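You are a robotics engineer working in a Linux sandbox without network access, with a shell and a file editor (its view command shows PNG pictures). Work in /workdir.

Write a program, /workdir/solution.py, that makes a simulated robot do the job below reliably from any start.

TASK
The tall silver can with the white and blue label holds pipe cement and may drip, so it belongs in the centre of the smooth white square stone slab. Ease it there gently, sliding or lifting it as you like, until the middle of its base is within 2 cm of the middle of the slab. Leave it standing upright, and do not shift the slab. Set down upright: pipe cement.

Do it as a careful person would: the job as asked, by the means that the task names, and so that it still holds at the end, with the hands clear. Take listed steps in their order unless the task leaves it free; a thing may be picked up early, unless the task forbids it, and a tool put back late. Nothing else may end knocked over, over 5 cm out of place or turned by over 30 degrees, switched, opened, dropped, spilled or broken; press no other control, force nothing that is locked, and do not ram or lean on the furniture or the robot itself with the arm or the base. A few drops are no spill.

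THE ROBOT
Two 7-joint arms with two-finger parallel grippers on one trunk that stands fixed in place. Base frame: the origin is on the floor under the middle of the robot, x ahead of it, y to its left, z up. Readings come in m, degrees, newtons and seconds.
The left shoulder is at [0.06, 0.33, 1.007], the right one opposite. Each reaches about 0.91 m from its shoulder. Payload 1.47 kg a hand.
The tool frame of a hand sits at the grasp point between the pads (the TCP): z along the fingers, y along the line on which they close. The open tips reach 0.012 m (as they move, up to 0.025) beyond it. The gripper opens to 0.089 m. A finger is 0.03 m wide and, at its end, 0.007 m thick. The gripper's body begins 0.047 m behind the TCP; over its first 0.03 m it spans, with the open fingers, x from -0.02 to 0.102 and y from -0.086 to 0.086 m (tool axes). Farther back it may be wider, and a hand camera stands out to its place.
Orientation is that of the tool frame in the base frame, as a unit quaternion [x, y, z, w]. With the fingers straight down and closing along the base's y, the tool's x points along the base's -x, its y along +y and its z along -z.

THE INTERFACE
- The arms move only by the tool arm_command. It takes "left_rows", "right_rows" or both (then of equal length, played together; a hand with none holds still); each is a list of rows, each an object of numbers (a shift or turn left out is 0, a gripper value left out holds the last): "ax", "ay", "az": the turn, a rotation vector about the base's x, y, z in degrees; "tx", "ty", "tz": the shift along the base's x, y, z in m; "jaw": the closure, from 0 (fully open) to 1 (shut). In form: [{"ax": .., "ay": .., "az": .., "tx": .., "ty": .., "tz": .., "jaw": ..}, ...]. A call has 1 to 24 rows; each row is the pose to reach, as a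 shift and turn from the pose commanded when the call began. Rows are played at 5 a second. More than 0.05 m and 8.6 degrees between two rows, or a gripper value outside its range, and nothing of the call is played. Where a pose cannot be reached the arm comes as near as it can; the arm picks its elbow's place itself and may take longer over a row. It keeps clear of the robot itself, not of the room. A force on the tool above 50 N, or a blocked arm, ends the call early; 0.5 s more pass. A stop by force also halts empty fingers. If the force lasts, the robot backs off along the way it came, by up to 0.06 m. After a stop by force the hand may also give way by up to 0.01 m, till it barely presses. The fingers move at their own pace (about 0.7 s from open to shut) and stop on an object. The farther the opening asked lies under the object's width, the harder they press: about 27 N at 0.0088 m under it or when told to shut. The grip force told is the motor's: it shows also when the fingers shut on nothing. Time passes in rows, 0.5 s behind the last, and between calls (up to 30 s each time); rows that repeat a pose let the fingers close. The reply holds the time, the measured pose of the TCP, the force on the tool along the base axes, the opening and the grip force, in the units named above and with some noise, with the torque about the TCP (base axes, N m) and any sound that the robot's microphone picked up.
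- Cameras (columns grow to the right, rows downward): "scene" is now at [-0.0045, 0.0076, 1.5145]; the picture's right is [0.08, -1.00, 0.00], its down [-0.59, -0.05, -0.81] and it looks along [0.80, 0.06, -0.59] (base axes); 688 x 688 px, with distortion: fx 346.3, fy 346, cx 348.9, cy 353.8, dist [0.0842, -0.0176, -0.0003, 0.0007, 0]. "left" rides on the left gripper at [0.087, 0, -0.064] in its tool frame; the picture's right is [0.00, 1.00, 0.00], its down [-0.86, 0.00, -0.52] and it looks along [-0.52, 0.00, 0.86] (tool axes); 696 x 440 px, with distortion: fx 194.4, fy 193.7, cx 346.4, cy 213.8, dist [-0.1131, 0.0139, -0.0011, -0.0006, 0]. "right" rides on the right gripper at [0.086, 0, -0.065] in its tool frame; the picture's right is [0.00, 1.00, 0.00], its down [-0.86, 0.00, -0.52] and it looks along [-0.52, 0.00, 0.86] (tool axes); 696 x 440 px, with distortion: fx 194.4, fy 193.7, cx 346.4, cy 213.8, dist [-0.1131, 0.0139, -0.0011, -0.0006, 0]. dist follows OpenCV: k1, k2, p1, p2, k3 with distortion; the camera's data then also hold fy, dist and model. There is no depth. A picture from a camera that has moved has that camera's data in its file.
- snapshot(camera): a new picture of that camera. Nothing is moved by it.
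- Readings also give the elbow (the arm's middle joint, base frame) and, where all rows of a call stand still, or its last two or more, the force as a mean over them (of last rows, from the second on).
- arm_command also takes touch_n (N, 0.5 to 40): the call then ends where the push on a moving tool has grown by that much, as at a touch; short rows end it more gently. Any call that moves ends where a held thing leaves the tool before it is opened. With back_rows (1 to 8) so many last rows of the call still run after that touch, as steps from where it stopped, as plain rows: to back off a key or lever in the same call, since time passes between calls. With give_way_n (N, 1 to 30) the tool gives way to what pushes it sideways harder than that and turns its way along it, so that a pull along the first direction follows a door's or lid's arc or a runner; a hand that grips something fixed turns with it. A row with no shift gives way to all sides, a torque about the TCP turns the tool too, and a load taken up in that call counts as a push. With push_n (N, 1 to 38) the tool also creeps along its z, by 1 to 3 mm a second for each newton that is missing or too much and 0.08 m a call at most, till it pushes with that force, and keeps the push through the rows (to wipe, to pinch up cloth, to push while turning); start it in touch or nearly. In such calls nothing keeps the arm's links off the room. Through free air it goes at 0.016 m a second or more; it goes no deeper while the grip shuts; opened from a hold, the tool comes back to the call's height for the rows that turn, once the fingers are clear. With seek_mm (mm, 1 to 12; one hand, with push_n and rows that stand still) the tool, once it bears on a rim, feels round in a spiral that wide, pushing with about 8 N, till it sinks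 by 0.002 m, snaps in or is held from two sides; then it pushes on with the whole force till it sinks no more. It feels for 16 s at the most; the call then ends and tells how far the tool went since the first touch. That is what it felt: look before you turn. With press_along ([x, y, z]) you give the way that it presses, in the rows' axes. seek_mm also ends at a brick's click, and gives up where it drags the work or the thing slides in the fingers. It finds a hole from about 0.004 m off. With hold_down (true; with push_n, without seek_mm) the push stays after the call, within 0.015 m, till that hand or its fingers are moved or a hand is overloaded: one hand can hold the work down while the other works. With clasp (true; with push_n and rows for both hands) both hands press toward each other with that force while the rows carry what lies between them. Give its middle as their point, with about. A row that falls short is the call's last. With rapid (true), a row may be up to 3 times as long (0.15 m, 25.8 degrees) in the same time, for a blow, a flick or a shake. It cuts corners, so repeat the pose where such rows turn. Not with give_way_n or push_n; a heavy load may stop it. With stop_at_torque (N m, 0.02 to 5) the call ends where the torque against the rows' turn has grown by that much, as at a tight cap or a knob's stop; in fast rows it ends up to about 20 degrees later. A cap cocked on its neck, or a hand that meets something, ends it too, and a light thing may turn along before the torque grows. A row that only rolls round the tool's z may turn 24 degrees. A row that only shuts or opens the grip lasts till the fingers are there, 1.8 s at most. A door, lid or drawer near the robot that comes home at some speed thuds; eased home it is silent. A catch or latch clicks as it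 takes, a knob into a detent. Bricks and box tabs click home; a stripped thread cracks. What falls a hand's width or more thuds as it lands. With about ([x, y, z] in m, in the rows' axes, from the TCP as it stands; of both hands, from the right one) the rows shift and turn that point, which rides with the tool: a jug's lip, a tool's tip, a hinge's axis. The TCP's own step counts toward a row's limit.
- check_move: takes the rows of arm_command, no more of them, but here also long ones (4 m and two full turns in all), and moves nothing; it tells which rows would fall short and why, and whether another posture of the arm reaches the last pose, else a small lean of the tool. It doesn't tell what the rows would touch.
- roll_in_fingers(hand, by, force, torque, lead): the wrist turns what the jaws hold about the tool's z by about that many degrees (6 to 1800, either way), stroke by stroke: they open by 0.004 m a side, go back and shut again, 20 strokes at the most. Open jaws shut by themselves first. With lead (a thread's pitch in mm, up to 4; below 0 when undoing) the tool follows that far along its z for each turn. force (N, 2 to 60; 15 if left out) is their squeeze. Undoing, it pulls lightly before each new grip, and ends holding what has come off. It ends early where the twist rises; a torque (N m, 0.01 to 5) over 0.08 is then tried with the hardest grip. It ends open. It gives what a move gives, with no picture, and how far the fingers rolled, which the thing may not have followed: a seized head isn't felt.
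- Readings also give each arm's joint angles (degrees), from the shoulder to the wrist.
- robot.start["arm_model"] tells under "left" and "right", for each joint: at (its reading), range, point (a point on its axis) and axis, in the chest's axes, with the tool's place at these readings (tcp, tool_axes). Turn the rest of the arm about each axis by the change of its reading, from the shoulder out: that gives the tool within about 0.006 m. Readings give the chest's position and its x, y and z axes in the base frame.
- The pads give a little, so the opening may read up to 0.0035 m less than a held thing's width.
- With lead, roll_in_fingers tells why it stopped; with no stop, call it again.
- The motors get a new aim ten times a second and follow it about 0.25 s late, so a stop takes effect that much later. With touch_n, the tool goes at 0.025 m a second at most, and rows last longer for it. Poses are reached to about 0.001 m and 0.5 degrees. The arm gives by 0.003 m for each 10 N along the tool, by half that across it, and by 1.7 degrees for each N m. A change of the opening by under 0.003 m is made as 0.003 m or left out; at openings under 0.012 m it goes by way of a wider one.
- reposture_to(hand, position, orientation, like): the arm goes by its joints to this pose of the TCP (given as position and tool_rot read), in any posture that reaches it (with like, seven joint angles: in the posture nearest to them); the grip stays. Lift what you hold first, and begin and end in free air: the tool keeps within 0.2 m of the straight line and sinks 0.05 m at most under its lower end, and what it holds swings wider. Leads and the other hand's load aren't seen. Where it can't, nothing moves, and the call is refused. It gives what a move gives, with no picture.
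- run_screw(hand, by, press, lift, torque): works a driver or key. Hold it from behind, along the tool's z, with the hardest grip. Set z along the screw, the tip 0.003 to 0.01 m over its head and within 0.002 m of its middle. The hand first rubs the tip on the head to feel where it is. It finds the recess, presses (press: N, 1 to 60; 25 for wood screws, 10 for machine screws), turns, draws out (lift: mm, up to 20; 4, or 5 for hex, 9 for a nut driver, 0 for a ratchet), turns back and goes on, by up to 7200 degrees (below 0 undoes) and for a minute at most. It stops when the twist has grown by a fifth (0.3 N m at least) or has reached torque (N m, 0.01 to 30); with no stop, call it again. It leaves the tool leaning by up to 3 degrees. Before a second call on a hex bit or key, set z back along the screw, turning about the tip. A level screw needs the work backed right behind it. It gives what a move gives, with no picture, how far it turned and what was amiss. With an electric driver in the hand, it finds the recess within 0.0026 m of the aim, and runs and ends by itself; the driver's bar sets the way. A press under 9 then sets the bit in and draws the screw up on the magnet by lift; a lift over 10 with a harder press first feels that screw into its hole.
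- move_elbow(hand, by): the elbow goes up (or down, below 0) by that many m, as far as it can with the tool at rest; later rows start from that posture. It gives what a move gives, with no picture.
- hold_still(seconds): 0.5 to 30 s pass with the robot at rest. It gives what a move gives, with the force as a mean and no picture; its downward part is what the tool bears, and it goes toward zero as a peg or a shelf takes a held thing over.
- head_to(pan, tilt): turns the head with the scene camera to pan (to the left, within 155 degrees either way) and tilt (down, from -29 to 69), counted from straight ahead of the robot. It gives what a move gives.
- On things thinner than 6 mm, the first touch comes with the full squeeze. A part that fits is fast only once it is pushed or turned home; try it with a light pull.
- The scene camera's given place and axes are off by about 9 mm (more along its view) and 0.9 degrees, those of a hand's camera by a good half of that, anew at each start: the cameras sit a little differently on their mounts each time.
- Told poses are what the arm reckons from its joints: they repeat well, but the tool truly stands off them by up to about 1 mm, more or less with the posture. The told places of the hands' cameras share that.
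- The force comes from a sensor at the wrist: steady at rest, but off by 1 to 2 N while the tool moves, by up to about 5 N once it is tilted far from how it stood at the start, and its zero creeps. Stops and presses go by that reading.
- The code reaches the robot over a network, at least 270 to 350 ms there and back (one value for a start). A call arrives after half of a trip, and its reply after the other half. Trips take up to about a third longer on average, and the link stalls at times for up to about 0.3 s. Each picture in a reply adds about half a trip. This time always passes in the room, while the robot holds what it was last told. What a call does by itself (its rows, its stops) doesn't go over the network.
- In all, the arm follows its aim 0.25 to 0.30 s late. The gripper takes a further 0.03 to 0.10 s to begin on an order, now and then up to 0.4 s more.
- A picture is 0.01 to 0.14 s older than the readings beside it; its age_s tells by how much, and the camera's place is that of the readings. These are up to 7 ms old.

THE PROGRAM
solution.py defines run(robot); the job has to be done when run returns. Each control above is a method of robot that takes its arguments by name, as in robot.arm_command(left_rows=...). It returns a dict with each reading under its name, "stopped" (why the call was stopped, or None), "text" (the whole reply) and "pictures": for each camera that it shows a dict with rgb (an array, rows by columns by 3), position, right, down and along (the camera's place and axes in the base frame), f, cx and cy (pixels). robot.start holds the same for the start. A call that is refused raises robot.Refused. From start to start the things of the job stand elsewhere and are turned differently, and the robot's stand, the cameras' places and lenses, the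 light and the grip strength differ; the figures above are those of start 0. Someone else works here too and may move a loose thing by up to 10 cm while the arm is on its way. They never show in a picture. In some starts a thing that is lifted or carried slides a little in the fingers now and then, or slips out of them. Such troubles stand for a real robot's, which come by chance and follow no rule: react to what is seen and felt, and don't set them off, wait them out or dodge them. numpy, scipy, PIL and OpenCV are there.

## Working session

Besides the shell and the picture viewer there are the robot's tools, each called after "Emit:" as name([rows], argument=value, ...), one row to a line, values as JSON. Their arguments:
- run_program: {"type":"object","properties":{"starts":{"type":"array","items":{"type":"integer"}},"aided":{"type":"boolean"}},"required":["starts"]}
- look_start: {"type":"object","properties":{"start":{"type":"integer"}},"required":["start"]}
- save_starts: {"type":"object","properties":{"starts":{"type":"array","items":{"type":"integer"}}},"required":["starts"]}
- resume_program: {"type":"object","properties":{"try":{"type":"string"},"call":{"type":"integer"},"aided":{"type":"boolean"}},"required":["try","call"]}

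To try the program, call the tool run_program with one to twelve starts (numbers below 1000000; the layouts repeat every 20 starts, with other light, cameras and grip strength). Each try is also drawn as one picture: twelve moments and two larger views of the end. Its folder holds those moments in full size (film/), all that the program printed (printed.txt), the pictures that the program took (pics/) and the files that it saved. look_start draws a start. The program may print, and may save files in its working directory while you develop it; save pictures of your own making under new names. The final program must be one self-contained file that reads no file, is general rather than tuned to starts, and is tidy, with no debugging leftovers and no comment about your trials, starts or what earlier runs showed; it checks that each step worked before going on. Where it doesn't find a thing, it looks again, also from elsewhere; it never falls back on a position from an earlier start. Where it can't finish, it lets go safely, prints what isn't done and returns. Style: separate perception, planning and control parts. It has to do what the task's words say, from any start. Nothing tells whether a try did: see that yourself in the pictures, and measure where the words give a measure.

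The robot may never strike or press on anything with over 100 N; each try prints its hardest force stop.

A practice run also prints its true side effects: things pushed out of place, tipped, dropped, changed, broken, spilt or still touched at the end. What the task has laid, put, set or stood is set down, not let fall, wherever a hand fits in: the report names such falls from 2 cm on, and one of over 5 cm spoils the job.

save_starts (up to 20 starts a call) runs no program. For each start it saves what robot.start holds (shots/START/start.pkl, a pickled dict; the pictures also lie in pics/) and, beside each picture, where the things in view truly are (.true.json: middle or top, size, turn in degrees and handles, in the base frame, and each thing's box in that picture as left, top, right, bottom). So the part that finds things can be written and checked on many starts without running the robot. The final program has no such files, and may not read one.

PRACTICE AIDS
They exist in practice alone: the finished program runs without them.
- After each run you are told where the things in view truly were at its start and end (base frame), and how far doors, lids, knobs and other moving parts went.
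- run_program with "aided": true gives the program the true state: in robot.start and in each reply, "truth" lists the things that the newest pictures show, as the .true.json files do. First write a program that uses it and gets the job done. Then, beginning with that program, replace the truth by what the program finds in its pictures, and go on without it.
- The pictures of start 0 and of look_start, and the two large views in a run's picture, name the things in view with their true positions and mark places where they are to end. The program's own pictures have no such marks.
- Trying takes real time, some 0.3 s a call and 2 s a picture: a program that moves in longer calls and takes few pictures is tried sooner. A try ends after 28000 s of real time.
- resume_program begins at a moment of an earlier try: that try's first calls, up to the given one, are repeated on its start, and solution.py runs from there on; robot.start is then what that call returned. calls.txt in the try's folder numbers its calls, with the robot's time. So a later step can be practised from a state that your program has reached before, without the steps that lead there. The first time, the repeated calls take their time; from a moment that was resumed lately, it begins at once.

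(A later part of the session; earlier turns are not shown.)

View /tmp/crops.png

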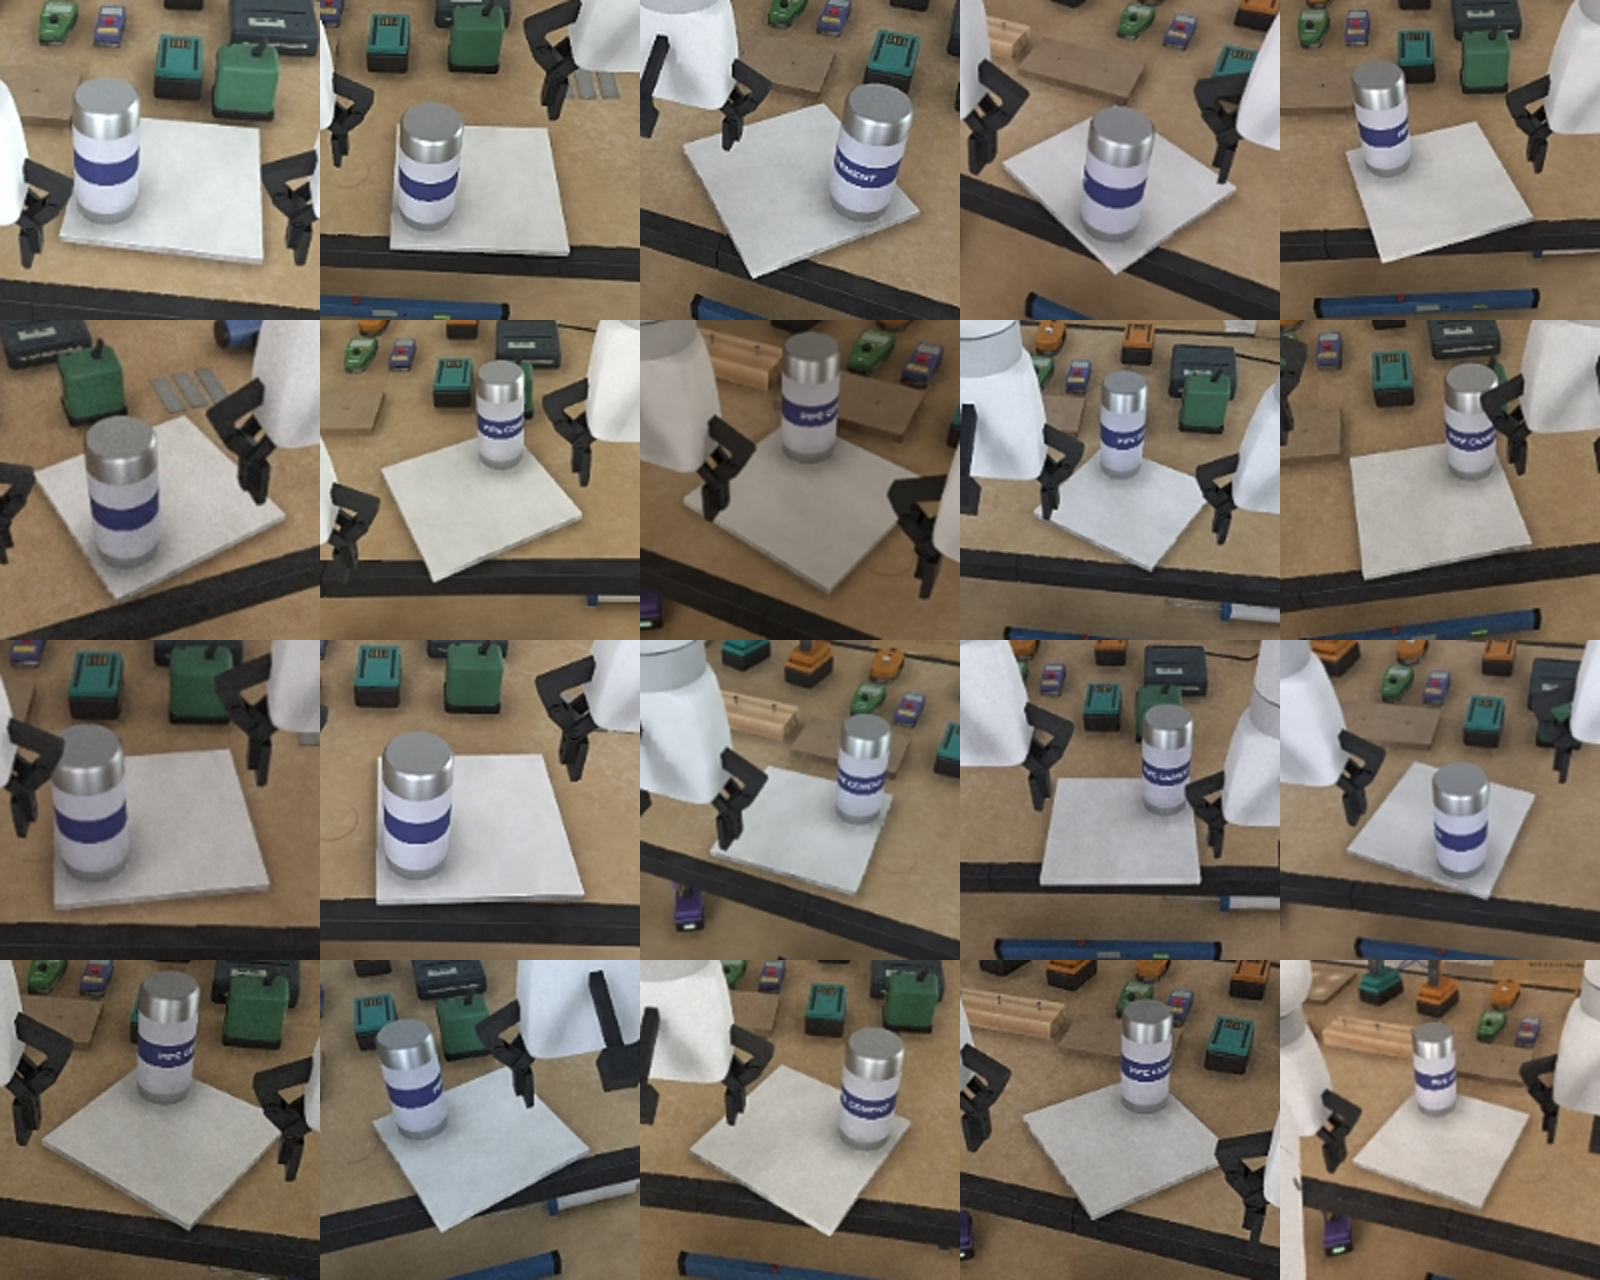

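```bash
mkdir -p /workdir/dev; cd /workdir/dev; cat > common.py <<'E'
import pickle,json,numpy as np
def load(s):
    d=pickle.load(open(f'/workdir/shots/{s}/start.pkl','rb'))
    T={}
    for c in ['scene','left','right']:
        for t in json.load(open(f'/workdir/shots/{s}/pics/000_{c}.true.json'))['things']: T[t['name']]=t
    return d,T
E
cat > ik.py <<'E'
from common import *
from scipy.spatial.transform import Rotation as R
from scipy.optimize import least_squares
def fk(m,q):
    Rm=np.eye(3); t=np.zeros(3); pts=[]
    for i in range(7):
        p=np.array(m['point'][i]); a=np.array(m['axis'][i]); a=a/np.linalg.norm(a)
        pts.append(Rm@p+t)
        r=R.from_rotvec(a*np.radians(q[i]-m['at'][i])).as_matrix()
        t=Rm@(p-r@p)+t; Rm=Rm@r
    return Rm@np.array(m['tcp'])+t+[0,0,1.007], Rm@np.array(m['tool_axes']).T, np.array(pts)+[0,0,1.007]
def side(az,pitch):
    az,pitch=np.radians([az,pitch])
    z=np.array([np.cos(az)*np.cos(pitch),np.sin(az)*np.cos(pitch),-np.sin(pitch)])
    y=np.array([np.sin(az),-np.cos(az),0]); return np.c_[np.cross(y,z),y,z]
def ik(m,p,Rt,q0):
    rg=np.array(m['range'])
    def f(q):
        P,M,_=fk(m,q)
        return np.r_[(P-p)*1000,R.from_matrix(Rt.T@M).as_rotvec()*300,(q-q0)*0.002]
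    r=least_squares(f,np.clip(q0,rg[:,0]+3,rg[:,1]-3),bounds=(rg[:,0]+2,rg[:,1]-2))
    return r.x,np.linalg.norm(r.fun[:6])
if __name__=='__main__':
  np.set_printoptions(precision=2,suppress=True,linewidth=200)
  for s in [0,1,3,7,8,14,15]:
    d,T=load(s); c=np.array(T['pipe cement can']['centre']); c[2]=1.0
    for h in ['left','right']:
        m=d['arm_model'][h]; sh=np.array(m['point'][0])
        az=np.degrees(np.arctan2(c[1]-sh[1],c[0]-sh[0])); 
        print(s,h,'dist',round(np.hypot(*(c-sh)[:2]),3),'az',round(az))
        for back in [0.12,0]:
            Rt=side(az,0)
            q0=np.array(m['at']);q0[6]+=180
            q,e=ik(m,c-back*Rt[:,2],Rt,q0)
            print('    ',back,q.round(0),round(e,1),fk(m,q)[2][[3,4]].ravel())
E
python3 ik.py
```

```text
0 left dist 0.615 az -23
     0.12 [  37.  -14.  -11.  157. -173.   53.  173.] 15.7 [0.05 0.35 1.3  0.28 0.23 1.08]
     0 [ 55.  38. -38. 132.   0. -73.  22.] 0.0 [0.21 0.17 1.21 0.41 0.21 0.93]
0 right dist 0.707 az 37
     0.12 [ 61.  31. -27. 138.   0. -77.  14.] 0.0 [ 0.18 -0.17  1.23  0.34 -0.14  0.93]
     0 [ 57.  45. -27. 111.   0. -62.  18.] 0.0 [ 0.21 -0.14  1.18  0.44 -0.07  0.93]
1 left dist 0.555 az -39
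     0.12 [-35.  76.  84. 167.  -2. -93. -75.] 0.0 [0.32 0.45 1.07 0.16 0.15 0.98]
     0 [ 52.  26. -14. 145.   0. -80.   6.] 0.0 [0.18 0.2  1.25 0.31 0.14 0.92]
1 right dist 0.532 az 36
     0.12 [  42.  -35.   -4.  172. -173.   48.  173.] 12.7 [-0.03 -0.42  1.28  0.19 -0.23  1.08]
     0 [ 63.  27. -30. 149.   0. -83.  13.] 0.0 [ 0.16 -0.19  1.25  0.3  -0.18  0.93]
3 left dist 0.519 az -19
     0.12 [  25.  -39.   -3.  175. -173.   46.  173.] 12.1 [-0.07  0.39  1.27  0.2   0.27  1.08]
     0 [  38.  -10.  -17.  152. -173.   53.  173.] 16.3 [0.07 0.34 1.3  0.31 0.23 1.08]
3 right dist 0.694 az 45
     0.12 [ 49.  27.  -4. 141.   0. -78.   2.] 0.0 [ 0.18 -0.2   1.24  0.29 -0.1   0.92]
     0 [ 51.  40.  -8. 114.   0. -64.   5.] 0.0 [ 0.21 -0.16  1.2   0.38 -0.02  0.92]
7 left dist 0.66 az 0
     0.12 [  29.   -6.  -27.  148. -173.   53.  173.] 16.8 [0.09 0.34 1.3  0.35 0.32 1.08]
     0 [ 25.  40. -31. 122.   0. -68.  19.] 0.0 [0.27 0.26 1.2  0.47 0.36 0.93]
7 right dist 0.935 az 45
     0.12 [ 54.  59. -17.  79.   0. -46.  14.] 0.0 [ 0.23 -0.11  1.12  0.47  0.06  0.93]
     0 [  44.   95.  160.   23.   -1.  -16. -159.] 40.7 [ 0.26 -0.11  1.03  0.5   0.14  1.06]
8 left dist 0.784 az -20
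     0.12 [ 51.  43. -39. 121.   0. -68.  25.] 0.0 [0.23 0.17 1.19 0.46 0.22 0.93]
     0 [ 42.  58. -36.  89.   1. -52.  30.] 0.0 [0.28 0.17 1.13 0.58 0.18 0.93]
8 right dist 0.832 az 28
     0.12 [ 47.  45. -25. 110.   0. -62.  17.] 0.0 [ 0.24 -0.17  1.18  0.48 -0.13  0.93]
     0 [ 40.  64. -25.  72.   0. -43.  22.] 0.0 [ 0.29 -0.17  1.09  0.59 -0.08  0.93]
14 left dist 0.503 az -27
     0.12 [  32.  -45.   -3.  177. -173.   43.  173.] 11.3 [-0.08  0.42  1.25  0.18  0.26  1.08]
     0 [  43.  -13.  -13.  155. -173.   53.  173.] 15.8 [0.06 0.35 1.3  0.28 0.2  1.08]
14 right dist 0.618 az 44
     0.12 [ 45.  21.  -2. 156.   0. -87.   1.] 0.0 [ 0.17 -0.22  1.26  0.24 -0.16  0.92]
     0 [ 48.  32.  -5. 132.   0. -73.   2.] 0.0 [ 0.2  -0.19  1.23  0.33 -0.08  0.92]
15 left dist 0.782 az -19
     0.12 [ 47.  42. -35. 122.   0. -68.  22.] 0.0 [0.24 0.18 1.2  0.46 0.22 0.93]
     0 [ 39.  57. -33.  90.   0. -52.  27.] 0.0 [0.29 0.18 1.13 0.58 0.19 0.93]
15 right dist 0.844 az 29
     0.12 [ 46.  46. -23. 107.   0. -60.  16.] 0.0 [ 0.25 -0.17  1.18  0.49 -0.12  0.93]
     0 [ 39.  66. -23.  66.   0. -40.  21.] 0.0 [ 0.3  -0.17  1.08  0.6  -0.07  0.93]
```

```bash
cd /workdir/dev; python3 -c "
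from common import *
import cv2
from PIL import Image
ims=[]
for s in [0,1,5,7,10,16]:
    d,T=load(s)
    for h in ['left','right']:
        p=d['pictures'][h]
        print(s,h,p['f'],p['fy'],p['cx'],p['cy'],p['dist'])
    ims.append(cv2.resize(d['pictures']['left']['rgb'][200:440,130:560],None,fx=1.6,fy=1.6,interpolation=cv2.INTER_CUBIC))
Image.fromarray(np.vstack([np.hstack(ims[2*k:2*k+2]) for k in range(3)])).save('/tmp/a.png')
"
```

```text
0 left 194.4 193.7 346.4 213.8 [-0.1131  0.0139 -0.0011 -0.0006  0.    ]
0 right 194.4 193.7 346.4 213.8 [-0.1131  0.0139 -0.0011 -0.0006  0.    ]
1 left 194.4 193.7 346.4 213.8 [-0.1131  0.0139 -0.0011 -0.0006  0.    ]
1 right 194.4 193.7 346.4 213.8 [-0.1131  0.0139 -0.0011 -0.0006  0.    ]
5 left 194.4 193.7 346.4 213.8 [-0.1131  0.0139 -0.0011 -0.0006  0.    ]
5 right 194.4 193.7 346.4 213.8 [-0.1131  0.0139 -0.0011 -0.0006  0.    ]
7 left 194.4 193.7 346.4 213.8 [-0.1131  0.0139 -0.0011 -0.0006  0.    ]
7 right 194.4 193.7 346.4 213.8 [-0.1131  0.0139 -0.0011 -0.0006  0.    ]
10 left 194.4 193.7 346.4 213.8 [-0.1131  0.0139 -0.0011 -0.0006  0.    ]
10 right 194.4 193.7 346.4 213.8 [-0.1131  0.0139 -0.0011 -0.0006  0.    ]
16 left 194.4 193.7 346.4 213.8 [-0.1131  0.0139 -0.0011 -0.0006  0.    ]
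16 right 194.4 193.7 346.4 213.8 [-0.1131  0.0139 -0.0011 -0.0006  0.    ]
```

View /tmp/a.png

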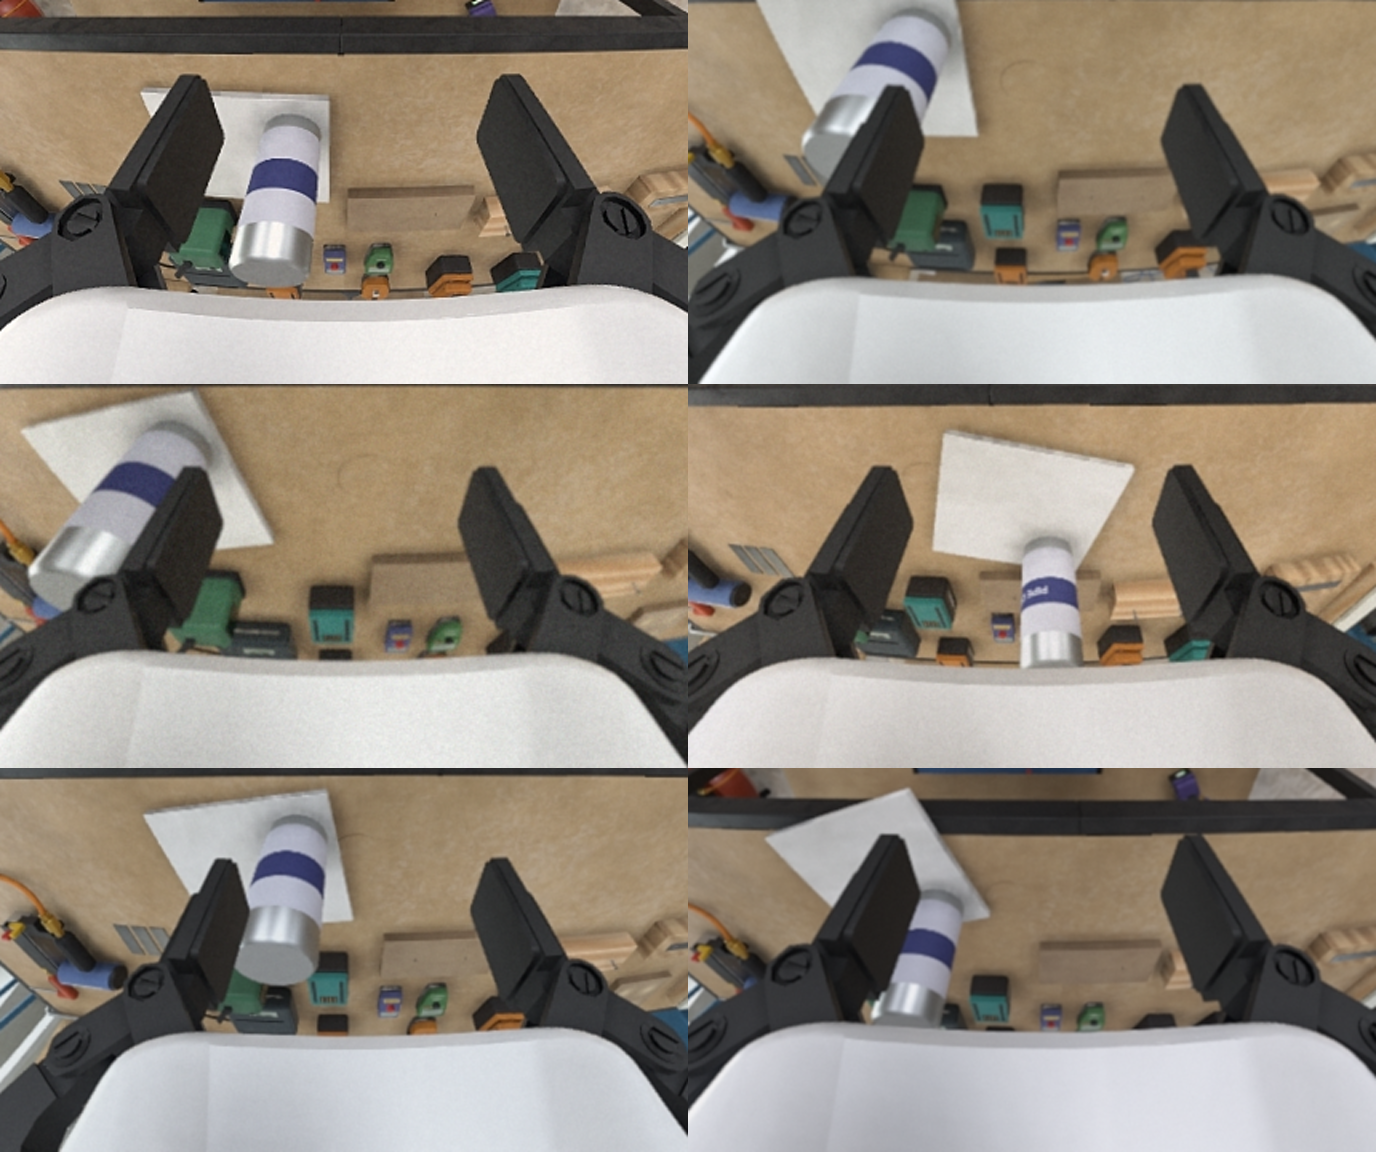

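```bash
cd /workdir; cat > solution.py <<'E'
import pickle
import numpy as np
from scipy.spatial.transform import Rotation

SH={'left':np.array([0.06,0.33]),'right':np.array([0.06,-0.33])}
SIDE={'left':1,'right':-1}

def tool_axes(az,pitch):
    az,pitch=np.radians([az,pitch])
    z=np.array([np.cos(az)*np.cos(pitch),np.sin(az)*np.cos(pitch),-np.sin(pitch)])
    y=np.array([np.sin(az),-np.cos(az),0]); return Rotation.from_matrix(np.c_[np.cross(y,z),y,z])

class Bot:
    def __init__(s,robot):
        s.r=robot; s.last=robot.start; s.log=[]; s.truth={}
        s.note(robot.start)
    def note(s,rep):
        if 'left_position' in rep: s.last=rep
        t=rep.get('truth')
        if t:
            for x in (t['things'] if isinstance(t,dict) else t): s.truth[x['name']]=x
        return rep
    def pose(s,h): return np.array(s.last[h+'_position']),Rotation.from_quat(s.last[h+'_tool_rot'])
    def rows(s,h,path,**k):
        p0,r0=s.pose(h); out=[]
        for p,r in path:
            t=p-p0; a=(r*r0.inv()).as_rotvec(degrees=True)
            out.append(dict(tx=t[0],ty=t[1],tz=t[2],ax=a[0],ay=a[1],az=a[2],**k))
        return [{k:float(v) for k,v in o.items()} for o in out]
    def go(s,h,p,az,pitch,step=0.03,**kw):
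        p0,r0=s.pose(h); M=r0.as_matrix()
        az0=np.degrees(np.arctan2(M[0,1],-M[1,1])); 
        if abs(az0)>150: az0=az0%360 if h=='right' else az0%360-360
        pi0=np.degrees(np.arctan2(-M[2,2],M[2,0]))
        n=int(np.ceil(max(np.linalg.norm(p-p0)/step,np.hypot(az-az0,pitch-pi0)/7.5,1)))
        path=[(p0+(p-p0)*f,tool_axes(az0+(az-az0)*f,pi0+(pitch-pi0)*f)) for f in np.arange(1,n+1)/n]
        while path:
            rows=s.rows(h,path[:24]); path=path[24:]
            if s.check: print('CHECK',s.r.check_move(**{h+'_rows':rows})); s.check-=1
            rep=s.note(s.r.arm_command(**{h+'_rows':rows},**kw))
        s.say(h,rep,p); return rep
    def say(s,h,rep,p=None):
        print(round(rep['time_s'],1),rep['stopped'],rep[h+'_position'],None if p is None else ((np.array(rep[h+'_position'])-p)*1000).round(1),'F',rep[h+'_wrist_force'],'T',rep[h+'_ft_torque'],rep[h+'_opening'],rep[h+'_grip_force'],rep[h+'_joint angles'],list(rep.get('pictures',{})))
    def snap(s,c,tag):
        rep=s.note(s.r.snapshot(camera=c)); s.log.append((tag,c,rep)); return rep

def run(robot):
    b=Bot(robot); b.check=1
    can=np.array(b.truth['pipe cement can']['centre'][:2]); slab=np.array(b.truth['quartz sample']['centre'][:2])
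    def cost(h):
        d=[np.linalg.norm(q-SH[h]) for q in (can,slab)]
        return max(abs(x-0.68) for x in d)
    h=min(SH,key=cost); print(h)
    rows={}
    for k in SH:
        p0,r0=b.pose(k); t=np.array([0.33,0.36*SIDE[k],1.22])
        rows[k+'_rows']=b.rows(k,[(p0+(t-p0)*f,r0) for f in np.arange(1,11)/10])
    rep=b.note(robot.arm_command(**rows)); print(rep['text'],list(rep))
    b.snap('scene','clear')
    def head(q): d=q-SH[h]; return np.degrees(np.arctan2(d[1],d[0])),d/np.linalg.norm(d)
    def survey(tag):
        az,u=head(slab)
        b.go(h,np.r_[slab-0.17*u,1.17],az,55); b.snap(h,tag); b.snap('scene',tag)
    survey('survey')
    can=np.array(b.truth['pipe cement can']['centre'][:2])
    az,u=head(can); G=1.017
    b.go(h,np.r_[can-0.12*u,1.10],az,15)
    b.go(h,np.r_[can-0.10*u,G],az,15); b.snap(h,'pre'); b.snap('scene','pre')
    can=np.array(b.truth['pipe cement can']['centre'][:2]);slab=np.array(b.truth['quartz sample']['centre'][:2])
    b.go(h,np.r_[can-0.06*u,G],az,15); b.snap(h,'near')
    b.go(h,np.r_[can-0.006*u,G],az,15,step=0.006,touch_n=3); b.snap(h,'around')
    b.say(h,b.note(robot.hold_still(seconds=0.5)))
    b.say(h,b.note(robot.arm_command(**{h+'_rows':[{'jaw':1.0}]*3}))); b.snap(h,'shut')
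    b.go(h,np.r_[can-0.006*u,G+0.010],az,15,step=0.003); b.say(h,b.note(robot.hold_still(seconds=0.5))); b.snap(h,'lifted'); print(b.truth['pipe cement can'])
    b.go(h,np.r_[slab-0.006*u,G+0.010],az,15,step=0.008); b.say(h,b.note(robot.hold_still(seconds=0.5))); b.snap(h,'over'); b.snap('scene','over'); print(b.truth['pipe cement can'])
    rep=b.go(h,np.r_[slab-0.006*u,G-0.004],az,15,step=0.002,touch_n=4); print(rep['text']); b.say(h,b.note(robot.hold_still(seconds=0.5)))
    b.say(h,b.note(robot.arm_command(**{h+'_rows':[{'jaw':0.0}]*3}))); b.snap(h,'open')
    b.go(h,np.r_[slab-0.10*u,G],az,15,step=0.01); b.snap(h,'back')
    b.go(h,np.r_[slab-0.13*u,1.10],az,20)
    survey('end')
    pickle.dump(b.log,open('log.pkl','wb'))
E
```

```text
(no output)
```

Emit:
run_program(starts=[0], aided=true)

```text
start 0: the program ran to its end; ended at 50 s after 34 calls; force stops 0; side effects: none; picture: runs/002_start0/film.png
truly, at the start (base frame, m): pipe cement can middle [0.627, 0.092, 0.959], turned 88.0 degrees; quartz sample middle [0.684, 0.015, 0.866], turned 88.0 degrees
truly, at the end (base frame, m): pipe cement can middle [0.685, 0.015, 0.959], turned 87.0 degrees; quartz sample middle [0.684, 0.015, 0.866], turned 88.0 degrees; laser level switch middle [0.87, -0.109, 0.975], turned to -25.0 degrees (shut -25.0, open 25.0); laser level middle [0.87, -0.092, 0.91], turned 0.0 degrees
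truly, parts that move: laser level switch turns from -25 (shut) to 25 (open) degrees: -25 at the start, -25 to -25 on the way, -25 at the end
_top_z': [0.872, 1.047]}
31.9 None [0.6782, 0.0119, 1.0273] [-1.   0.5  0.3] F [1.4, 1.8, -4.8] T [-0.19, 0.22, -0.06] 0.0794 26.5 [10.4, 28.5, 15.6, 114.7, -17.0, -36.7, 3.1] []
33.2 None [0.6783, 0.0117, 1.0271] None F [1.3, 1.8, -5.0] T [-0.16, 0.19, -0.06] 0.0794 26.7 [10.3, 28.5, 15.6, 114.7, -17.0, -36.8, 3.1] []
{'name': 'pipe cement can', 'centre': [0.627, 0.092, 0.959], 'size': [0.08, 0.08, 0.175], 'yaw': 88.0, 'tilt': 0, 'foot_top_z': [0.872, 1.047]}
36.8 stopped in row 8 (right hand): the force on the tool changed by as much as was asked; the commanded pose now lies on the row's line, as far along as the tool got [0.6796, 0.0115, 1.0169] [0.4 0.1 3.9] F [1.2, 1.9, -2.5] T [-0.13, 0.1, -0.06] 0.0794 26.7 [10.7, 30.1, 15.3, 114.5, -16.6, -38.2, 2.4] []
time_s: 36.8
left_position: [0.3298, 0.3602, 1.2198]
left_tool_rot: [0.001, 1.0, 0.001, 0.001]
left_wrist_force: [-0.2, -0.2, 0.0]
left_ft_torque: [0.03, -0.04, 0.01]
left_opening: 0.0889
left_grip_force: 0.0
left_joint angles: [67.5, -46.0, -32.2, 100.2, -26.0, 118.5, -149.2]
left_elbow: [0.017, 0.5072, 1.2419]
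right_position: [0.6796, 0.0115, 1.0169]
right_tool_rot: [0.752, 0.25, 0.579, -0.191]
right_wrist_force: [1.2, 1.9, -2.5]
right_ft_torque: [-0.13, 0.1, -0.06]
right_opening: 0.0794
right_grip_force: 26.7
right_joint angles: [10.7, 30.1, 15.3, 114.5, -16.6, -38.2, 2.4]
right_elbow: [0.2449, -0.2809, 1.2349]
right joints allow a turn about the tool's z of: [330.0, -320.0]
chest position: [0.0001, -0.0001, 1.007]
chest axes: [[1.0, 0.0, -0.0001], [0.0, 1.0, 0.0], [0.0001, 0.0, 1.0]]
head pan, tilt: [4.5, 36.2]
stopped in row 8 (right hand): the force on the tool changed by as much as was asked; the commanded pose now lies on the row's line, as far along as the tool got
38.1 None [0.6796, 0.0115, 1.0169] None F [1.1, 1.8, -3.0] T [-0.12, 0.12, -0.05] 0.0794 26.5 [10.7, 30.1, 15.3, 114.5, -16.7, -38.2, 2.4] []
39.7 None [0.6796, 0.0115, 1.0168] None F [1.3, 1.8, 1.0] T [-0.15, 0.16, -0.06] 0.0889 0.1 [10.7, 30.1, 15.3, 114.5, -16.7, -38.2, 2.4] []
43.0 None [0.6037, -0.045, 1.0171] [-0.1 -0.3  0.1] F [1.0, 2.0, 1.1] T [-0.18, 0.18, -0.11] 0.0889 0.1 [5.5, 16.8, 15.1, 135.3, -20.7, -46.5, 5.9] []
45.2 None [0.5794, -0.063, 1.1006] [-0.3 -0.4  0.6] F [1.2, 1.6, 0.9] T [-0.16, 0.18, -0.05] 0.0889 0.1 [-2.6, -0.9, 15.5, 133.4, -48.9, -30.5, 36.3] []
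49.2 None [0.5358, -0.0667, 1.169] [ 0.6  0.6 -1. ] F [0.5, 0.6, 0.7] T [-0.1, 0.13, -0.02] 0.0889 0.1 [89.2, -20.9, -50.5, 110.2, -26.0, 49.9, 17.7] []
```

```bash
cd /workdir; ls runs/002_start0 runs/002_start0/pics | head -60; head -c 5000 runs/002_start0/printed.txt | cut -c1-420
```

```text
runs/002_start0:
calls.txt
film
film.png
log.pkl
pics
printed.txt
solution.py

runs/002_start0/pics:
000_left.json
000_left.png
000_right.json
000_right.png
000_scene.json
000_scene.png
002_scene.json
002_scene.png
006_right.json
006_right.png
007_scene.json
007_scene.png
010_right.json
010_right.png
011_scene.json
011_scene.png
013_right.json
013_right.png
015_right.json
015_right.png
019_right.json
019_right.png
023_right.json
023_right.png
027_right.json
027_right.png
028_scene.json
028_scene.png
033_right.json
033_right.png
035_right.json
035_right.png
039_right.json
039_right.png
040_scene.json
040_scene.png
right
time_s: 2.7
left_position: [0.3292, 0.36, 1.2198]
left_tool_rot: [0.001, 1.0, 0.0, 0.001]
left_wrist_force: [0.2, -0.4, -0.6]
left_ft_torque: [0.07, 0.02, 0.0]
left_opening: 0.0889
left_grip_force: 0.1
left_joint angles: [67.5, -46.2, -32.1, 100.4, -26.0, 118.4, -149.1]
left_elbow: [0.0171, 0.508, 1.2418]
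right_position: [0.3299, -0.36, 1.2198]
right_tool_rot: [0.0, 1.0, 0.001, 0.001]
right_wrist_force: [-0.4, -0.1, 0.1]
right_ft_torque: [0.02, -0.06, 0.0]
right_opening: 0.0889
right_grip_force: 0.1
right_joint angles: [54.2, -40.9, -29.1, 101.2, -20.4, 114.3, -157.5]
right_elbow: [-0.011, -0.4719, 1.2582]
left joints allow a turn about the tool's z of: [70.0, -360.0]
right joints allow a turn about the tool's z of: [360.0, -70.0]
chest position: [0.0, -0.0001, 1.007]
chest axes: [[1.0, 0.0, -0.0001], [0.0, 1.0, 0.0], [0.0001, 0.0, 1.0]]
head pan, tilt: [4.5, 36.2] ['stopped', 'text', 'time_s', 'left_position', 'left_tool_rot', 'left_wrist_force', 'left_ft_torque', 'left_opening', 'left_grip_force', 'left_joint angles', 'left_elbow', 'right_position', 'right_tool_rot', 'right_wrist_force', 'right_ft_torque', 'right_opening', 'right_grip_force', 'right_joint angles', 'right_elbow', "left joints allow a turn about the tool's z of", "right joints allow 
CHECK {'stopped': None, 'text': 'every row is in reach', 'every row is in reach': '', 'truth': [{'name': 'pipe cement can', 'centre': [0.627, 0.092, 0.959], 'size': [0.08, 0.08, 0.175], 'yaw': 88.0, 'tilt': 0, 'foot_top_z': [0.872, 1.047]}, {'name': 'quartz sample', 'centre': [0.684, 0.015, 0.866], 'size': [0.25, 0.25, 0.012], 'yaw': 88.0, 'tilt': 0, 'foot_top_z': [0.86, 0.872]}], 'pictures': {}}
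9.4 None [0.5354, -0.0682, 1.1702] [ 0.2 -0.9  0.2] F [0.6, 0.8, 0.7] T [-0.12, 0.15, -0.03] 0.0889 0.1 [33.2, -12.5, -4.0, 111.4, -1.0, 45.9, 0.7] []
13.3 None [0.5306, 0.0213, 1.1002] [-0.1  0.9  0.2] F [1.0, 1.9, 0.7] T [-0.13, 0.12, -0.1] 0.0889 0.1 [29.3, -1.1, 7.6, 140.3, 0.7, -33.9, -0.6] []
14.8 None [0.5468, 0.0325, 1.017] [0.  0.2 0. ] F [1.2, 2.0, 0.6] T [-0.11, 0.13, -0.08] 0.0889 0.1 [25.2, 14.9, 12.9, 138.4, 2.5, -48.0, -4.4] []
17.0 None [0.5796, 0.0564, 1.0167] [ 0.7  0.2 -0.3] F [1.2, 1.7, 1.1] T [-0.16, 0.18, -0.06] 0.0889 0.0 [26.1, 20.5, 12.5, 129.7, 3.2, -44.8, -6.0] []
20.4 None [0.6221, 0.0877, 1.017] [-0.1 -0.7  0. ] F [0.9, 1.8, 0.8] T [-0.13, 0.13, -0.09] 0.0889 0.2 [27.8, 28.1, 11.5, 117.3, 4.3, -40.6, -8.3] []
22.2 None [0.6218, 0.0877, 1.0169] None F [1.1, 1.8, 0.9] T [-0.15, 0.15, -0.09] 0.0889 0.1 [27.8, 28.1, 11.6, 117.4, 4.3, -40.6, -8.3] []
23.9 None [0.6214, 0.0882, 1.0168] None F [0.8, 2.0, 1.1] T [-0.11, 0.11, -0.07] 0.0794 27.3 [27.9, 28.1, 11.6, 117.4, 4.4, -40.6, -8.4] []
26.0 None [0.623, 0.0882, 1.0272] [ 0.8 -0.2  0.2] F [1.0, 1.9, -4.7] T [-0.19, 0.19, -0.11] 0.0794 26.4 [27.6, 26.6, 11.7, 117.1, 4.3, -38.4, -8.1] []
27.3 None [0.6229, 0.0883, 1.0269] None F [1.1, 2.0, -4.8] T [-0.19, 0.2, -0.1] 0.0794 26.3 [27.6, 26.7, 11.7, 117.1, 4.3, -38.5, -8.1] []
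{'name': 'pipe cement can', 'centre': [0.627, 0.092, 0.959], 'size': [0.08, 0.08, 0.175], 'yaw': 88.0, 'tilt': 0, 'foot_top_z': [0.872, 1.047]}
31.9 None [0.6782, 0.0119, 1.0273] [-1.   0.5  0.3] F [1.4, 1.8, -4.8] T [-0.19, 0.22, -0.06] 0.0794 26.5 [10.4, 28.5, 15.6, 114.7, -17.0, -36.7, 3.1] []
33.2 None [0.6783, 0.0117, 1.0271] None F [1.3, 1.8, -5.0] T [-0.16, 0.19, -0.06] 0.0794 26.7 [10.3, 28.5, 15.6, 114.7, -17.0, -36.8, 3.1] []
{'name': 'pipe cement can', 'centre': [0.627, 0.092, 0.959], 'size': [0.08, 0.08, 0.175], 'yaw': 88.0, 'tilt': 0, 'foot_top_z': [0.872, 1.047]}
36.8 stopped in row 8 (right hand): the force on the tool changed by as much as was asked; the commanded pose now lies on the row's line, as far along as the tool got [0.6796, 0.0115, 1.0169] [0.4 0.1 3.9] F [1.2, 1.9, -2.5] T [-0.13, 0.1, -0.06] 0.0794 26.7 [10.7, 30.1, 15.3, 114.5, -16.6, -38.2, 2.4] []
time_s: 36.8
left_position: [0.3298, 0.3602, 1.2198]
left_tool_rot: [0.001, 1.0, 0.001, 0.001]
left_wrist_force: [-0.2, -0.2, 0.0]
left_ft_torque: [0.03, -0.04, 0.01]
left_opening: 0.0889
left_grip_force: 0.0
left_joint angles: [67.5, -46.0, -32.2, 100.2, -26.0, 118.5, -149.2]
left_elbow: [0.017, 0.5072, 1.2419]
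right_position: [0.6796, 0.0115, 1.0169]
right_tool_rot: [0.752, 0.25, 0.579, -0.191]
right_wrist_force: [1.2, 1.9, -2.5]
right_ft_torque: [-0.13, 0.1, -0.06]
right_opening: 0.0794
right_grip_force: 26.7
right_joint angles: [10.7, 30.1, 15.3, 114.5, -16.6, -38.2, 2.4]
right_elbow: [0.2449, -0.2809, 1.2349]
right joints allow a turn about the tool's z of: [330.0, -320.0]
chest position: [0.0001, -0.0001, 1.007]
chest axes: [[1.0, 0.0, -0.0001], [0.0, 1.0, 0.0], [0.0001, 0.0, 1.0]]
head pan, tilt: [4.5, 36.2]
stopped in row 8 (right hand): the force on the tool changed by as much as was asked; the commanded pose now lies on the row's line, as far along as the tool got
38.1 None [0.6796, 0.011
```

View /workdir/runs/002_start0/film.png

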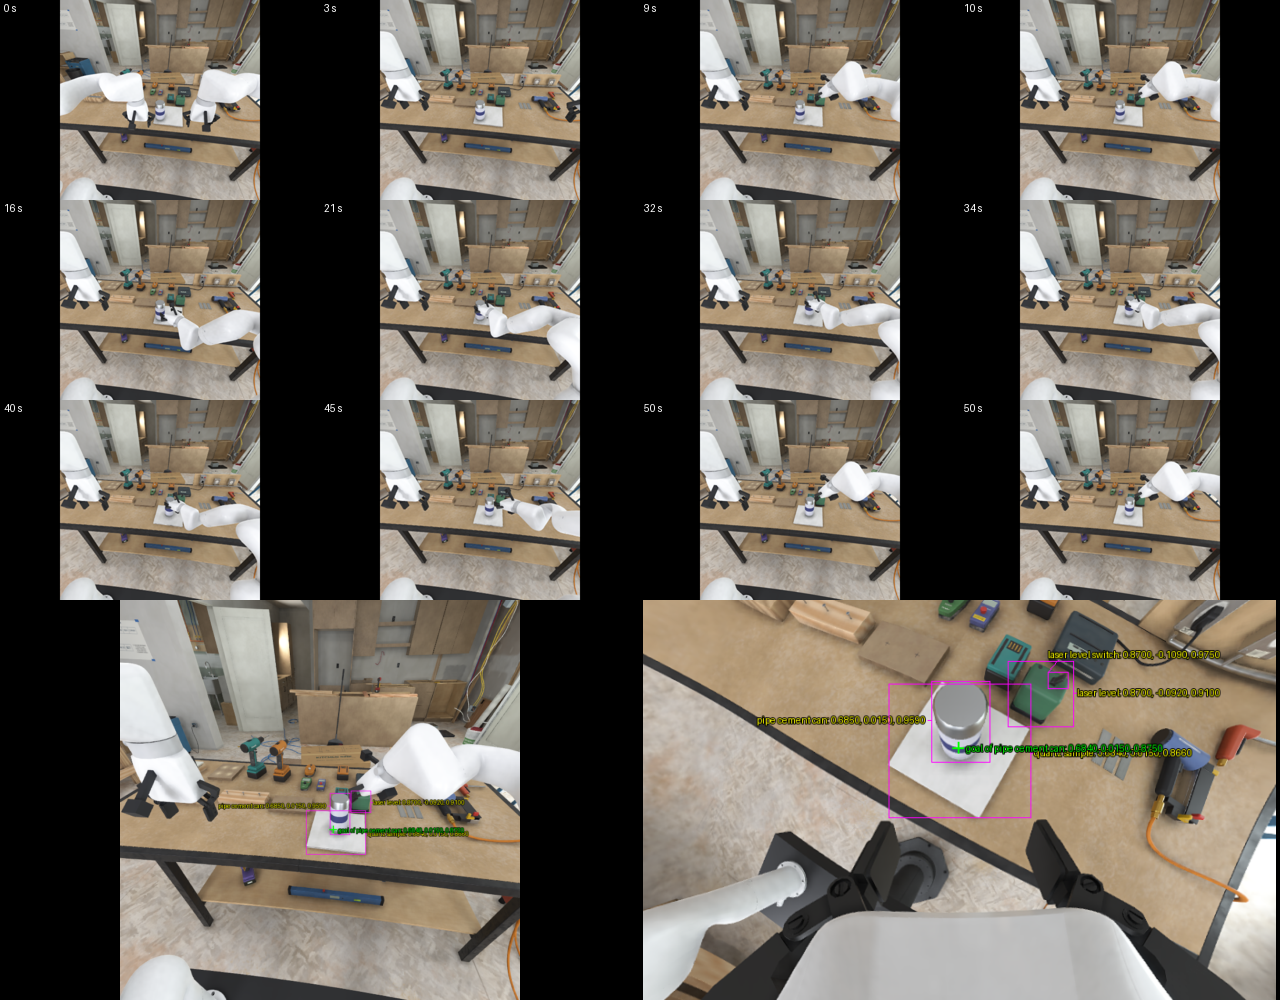

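```bash
cd /workdir/dev; cat > sheet.py <<'E'
import sys,pickle,numpy as np,cv2
from PIL import Image
log=pickle.load(open(sys.argv[1]+'/log.pkl','rb'))
tags=sys.argv[2].split(',')
ims=[r['pictures'][c]['rgb'] for t,c,r in log if c!='scene' and t in tags]
if len(ims)%2: ims.append(ims[0]*0)
Image.fromarray(np.vstack([np.hstack(ims[k:k+2]) for k in range(0,len(ims),2)])).save('/tmp/a.png')
E
python3 sheet.py ../runs/002_start0 survey,pre,near,around,lifted,over
```

```text
(no output)
```

View /tmp/a.png

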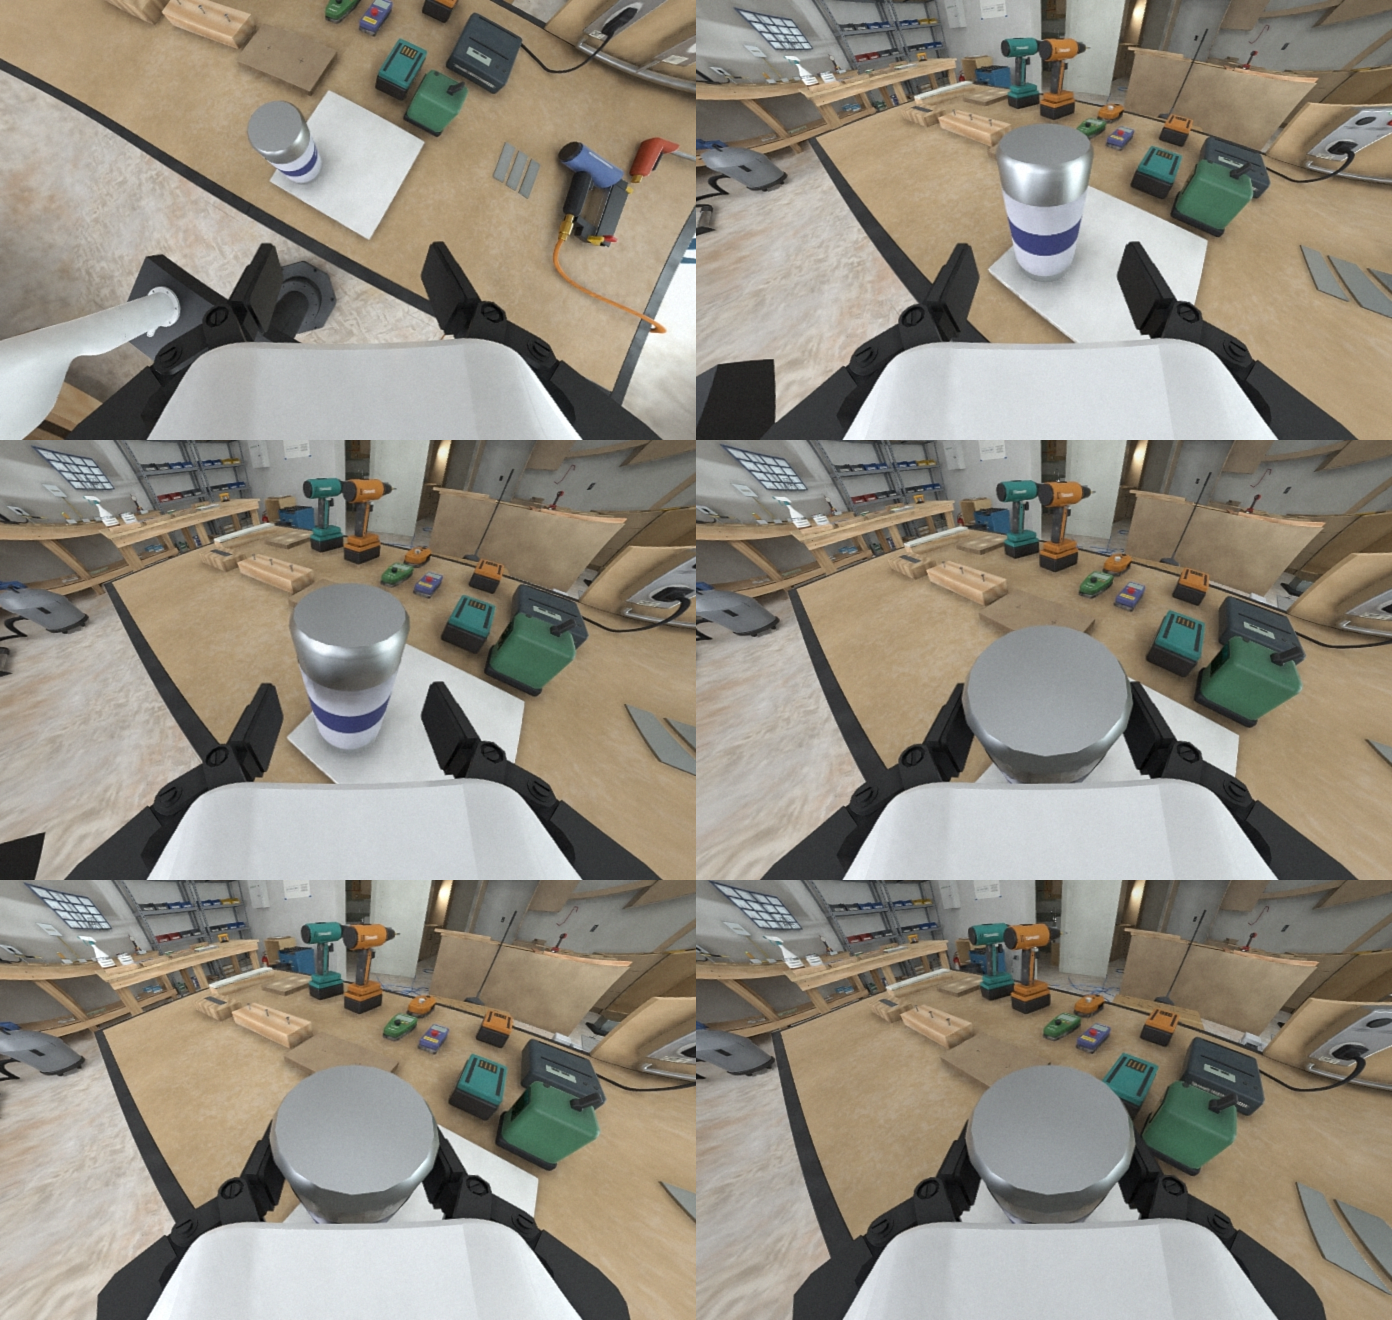

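```bash
cd /workdir/dev; cat > per.py <<'E'
import cv2
import numpy as np
from scipy.ndimage import map_coordinates
from scipy.optimize import least_squares
from scipy.spatial.transform import Rotation

class View:
    def __init__(self, picture):
        self.rgb = cv2.GaussianBlur(np.asarray(picture["rgb"], np.float32), (0, 0), 0.6)
        self.position = np.array(picture["position"], float)
        self.axes = np.array([picture[k] for k in ("right", "down", "along")], float)
        self.focal = np.array([picture["f"], picture.get("fy", picture["f"])])
        self.centre = np.array([picture["cx"], picture["cy"]])
        self.dist = np.array(picture.get("dist", np.zeros(5)), float)
        self.usable = np.ones(self.rgb.shape[:2], np.float32)

    def project(self, points):
        local = (points - self.position) @ self.axes.T
        x, y = np.moveaxis(local[..., :2] / np.maximum(local[..., 2:], 1e-3), -1, 0)
        k1, k2, p1, p2, k3 = self.dist
        r2 = x * x + y * y
        c = np.minimum(r2, 4.5)
        gain = 1 + c * (k1 + c * (k2 + c * k3))
        u = x * gain + 2 * p1 * x * y + p2 * (r2 + 2 * x * x)
        v = y * gain + 2 * p2 * x * y + p1 * (r2 + 2 * y * y)
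        return np.stack([u, v], -1) * self.focal + self.centre

def sample(image, pixels):
    return map_coordinates(image, [pixels[..., 1], pixels[..., 0]], order=1, cval=0.0)
E
cat > f1.py <<'E'
from common import *
from per import *
from PIL import Image
out=[]
for h in ['left','right']:
    st=[]
    for s in range(20):
        d,T=load(s); v=View(d['pictures'][h])
        M=Rotation.from_quat(d[h+'_tool_rot']).as_matrix(); p=np.array(d[h+'_position'])
        if s<3: print(h,((v.position-p)@M).round(4),(v.axes@M).round(3).tolist())
    for s in [0,7]:
        d,T=load(s); v=View(d['pictures'][h])
        M=Rotation.from_quat(d[h+'_tool_rot']).as_matrix(); p=np.array(d[h+'_position'])
        K=5
        im=cv2.resize(d['pictures'][h]['rgb'],None,fx=K,fy=K,interpolation=cv2.INTER_CUBIC)
        im=(255*(im/255.)**0.6).astype(np.uint8)
        for sg in (1,-1):
            P=np.array([[-.015,.0445,-.022],[-.015,.0445,.012],[.015,.0445,.012],[.015,.0515,.012],[.015,.0515,-.022]])*[1,sg,1]
            q=(v.project(P@M.T+p)+.5)*K-.5
            cv2.polylines(im,[q.round().astype(np.int32)],False,(255,0,0),1)
        out.append(np.hstack([im[225*K:345*K,205*K:290*K],im[225*K:345*K,405*K:490*K]]))
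Image.fromarray(np.vstack([np.hstack(out[:2]),np.hstack(out[2:])])).resize((1360,960)).save('/tmp/a.png')
E
python3 f1.py
```

```text
left [ 0.0875  0.0007 -0.0646] [[-0.001, 1.0, -0.0], [-0.856, -0.001, -0.517], [-0.517, -0.0, 0.856]]
left [ 0.0864 -0.0006 -0.0648] [[-0.0, 1.0, 0.0], [-0.856, 0.0, -0.517], [-0.517, -0.0, 0.856]]
left [ 0.0869 -0.0002 -0.065 ] [[-0.001, 1.0, 0.001], [-0.857, -0.0, -0.516], [-0.516, -0.001, 0.857]]
right [ 0.0855  0.0001 -0.0645] [[-0.001, 1.0, 0.001], [-0.856, -0.0, -0.516], [-0.516, -0.001, 0.856]]
right [ 0.0871  0.0004 -0.0646] [[0.0, 1.0, 0.001], [-0.856, 0.0, -0.516], [-0.516, -0.001, 0.856]]
right [ 0.0863  0.0008 -0.0646] [[0.0, 1.0, 0.0], [-0.857, 0.0, -0.516], [-0.516, -0.0, 0.857]]
```

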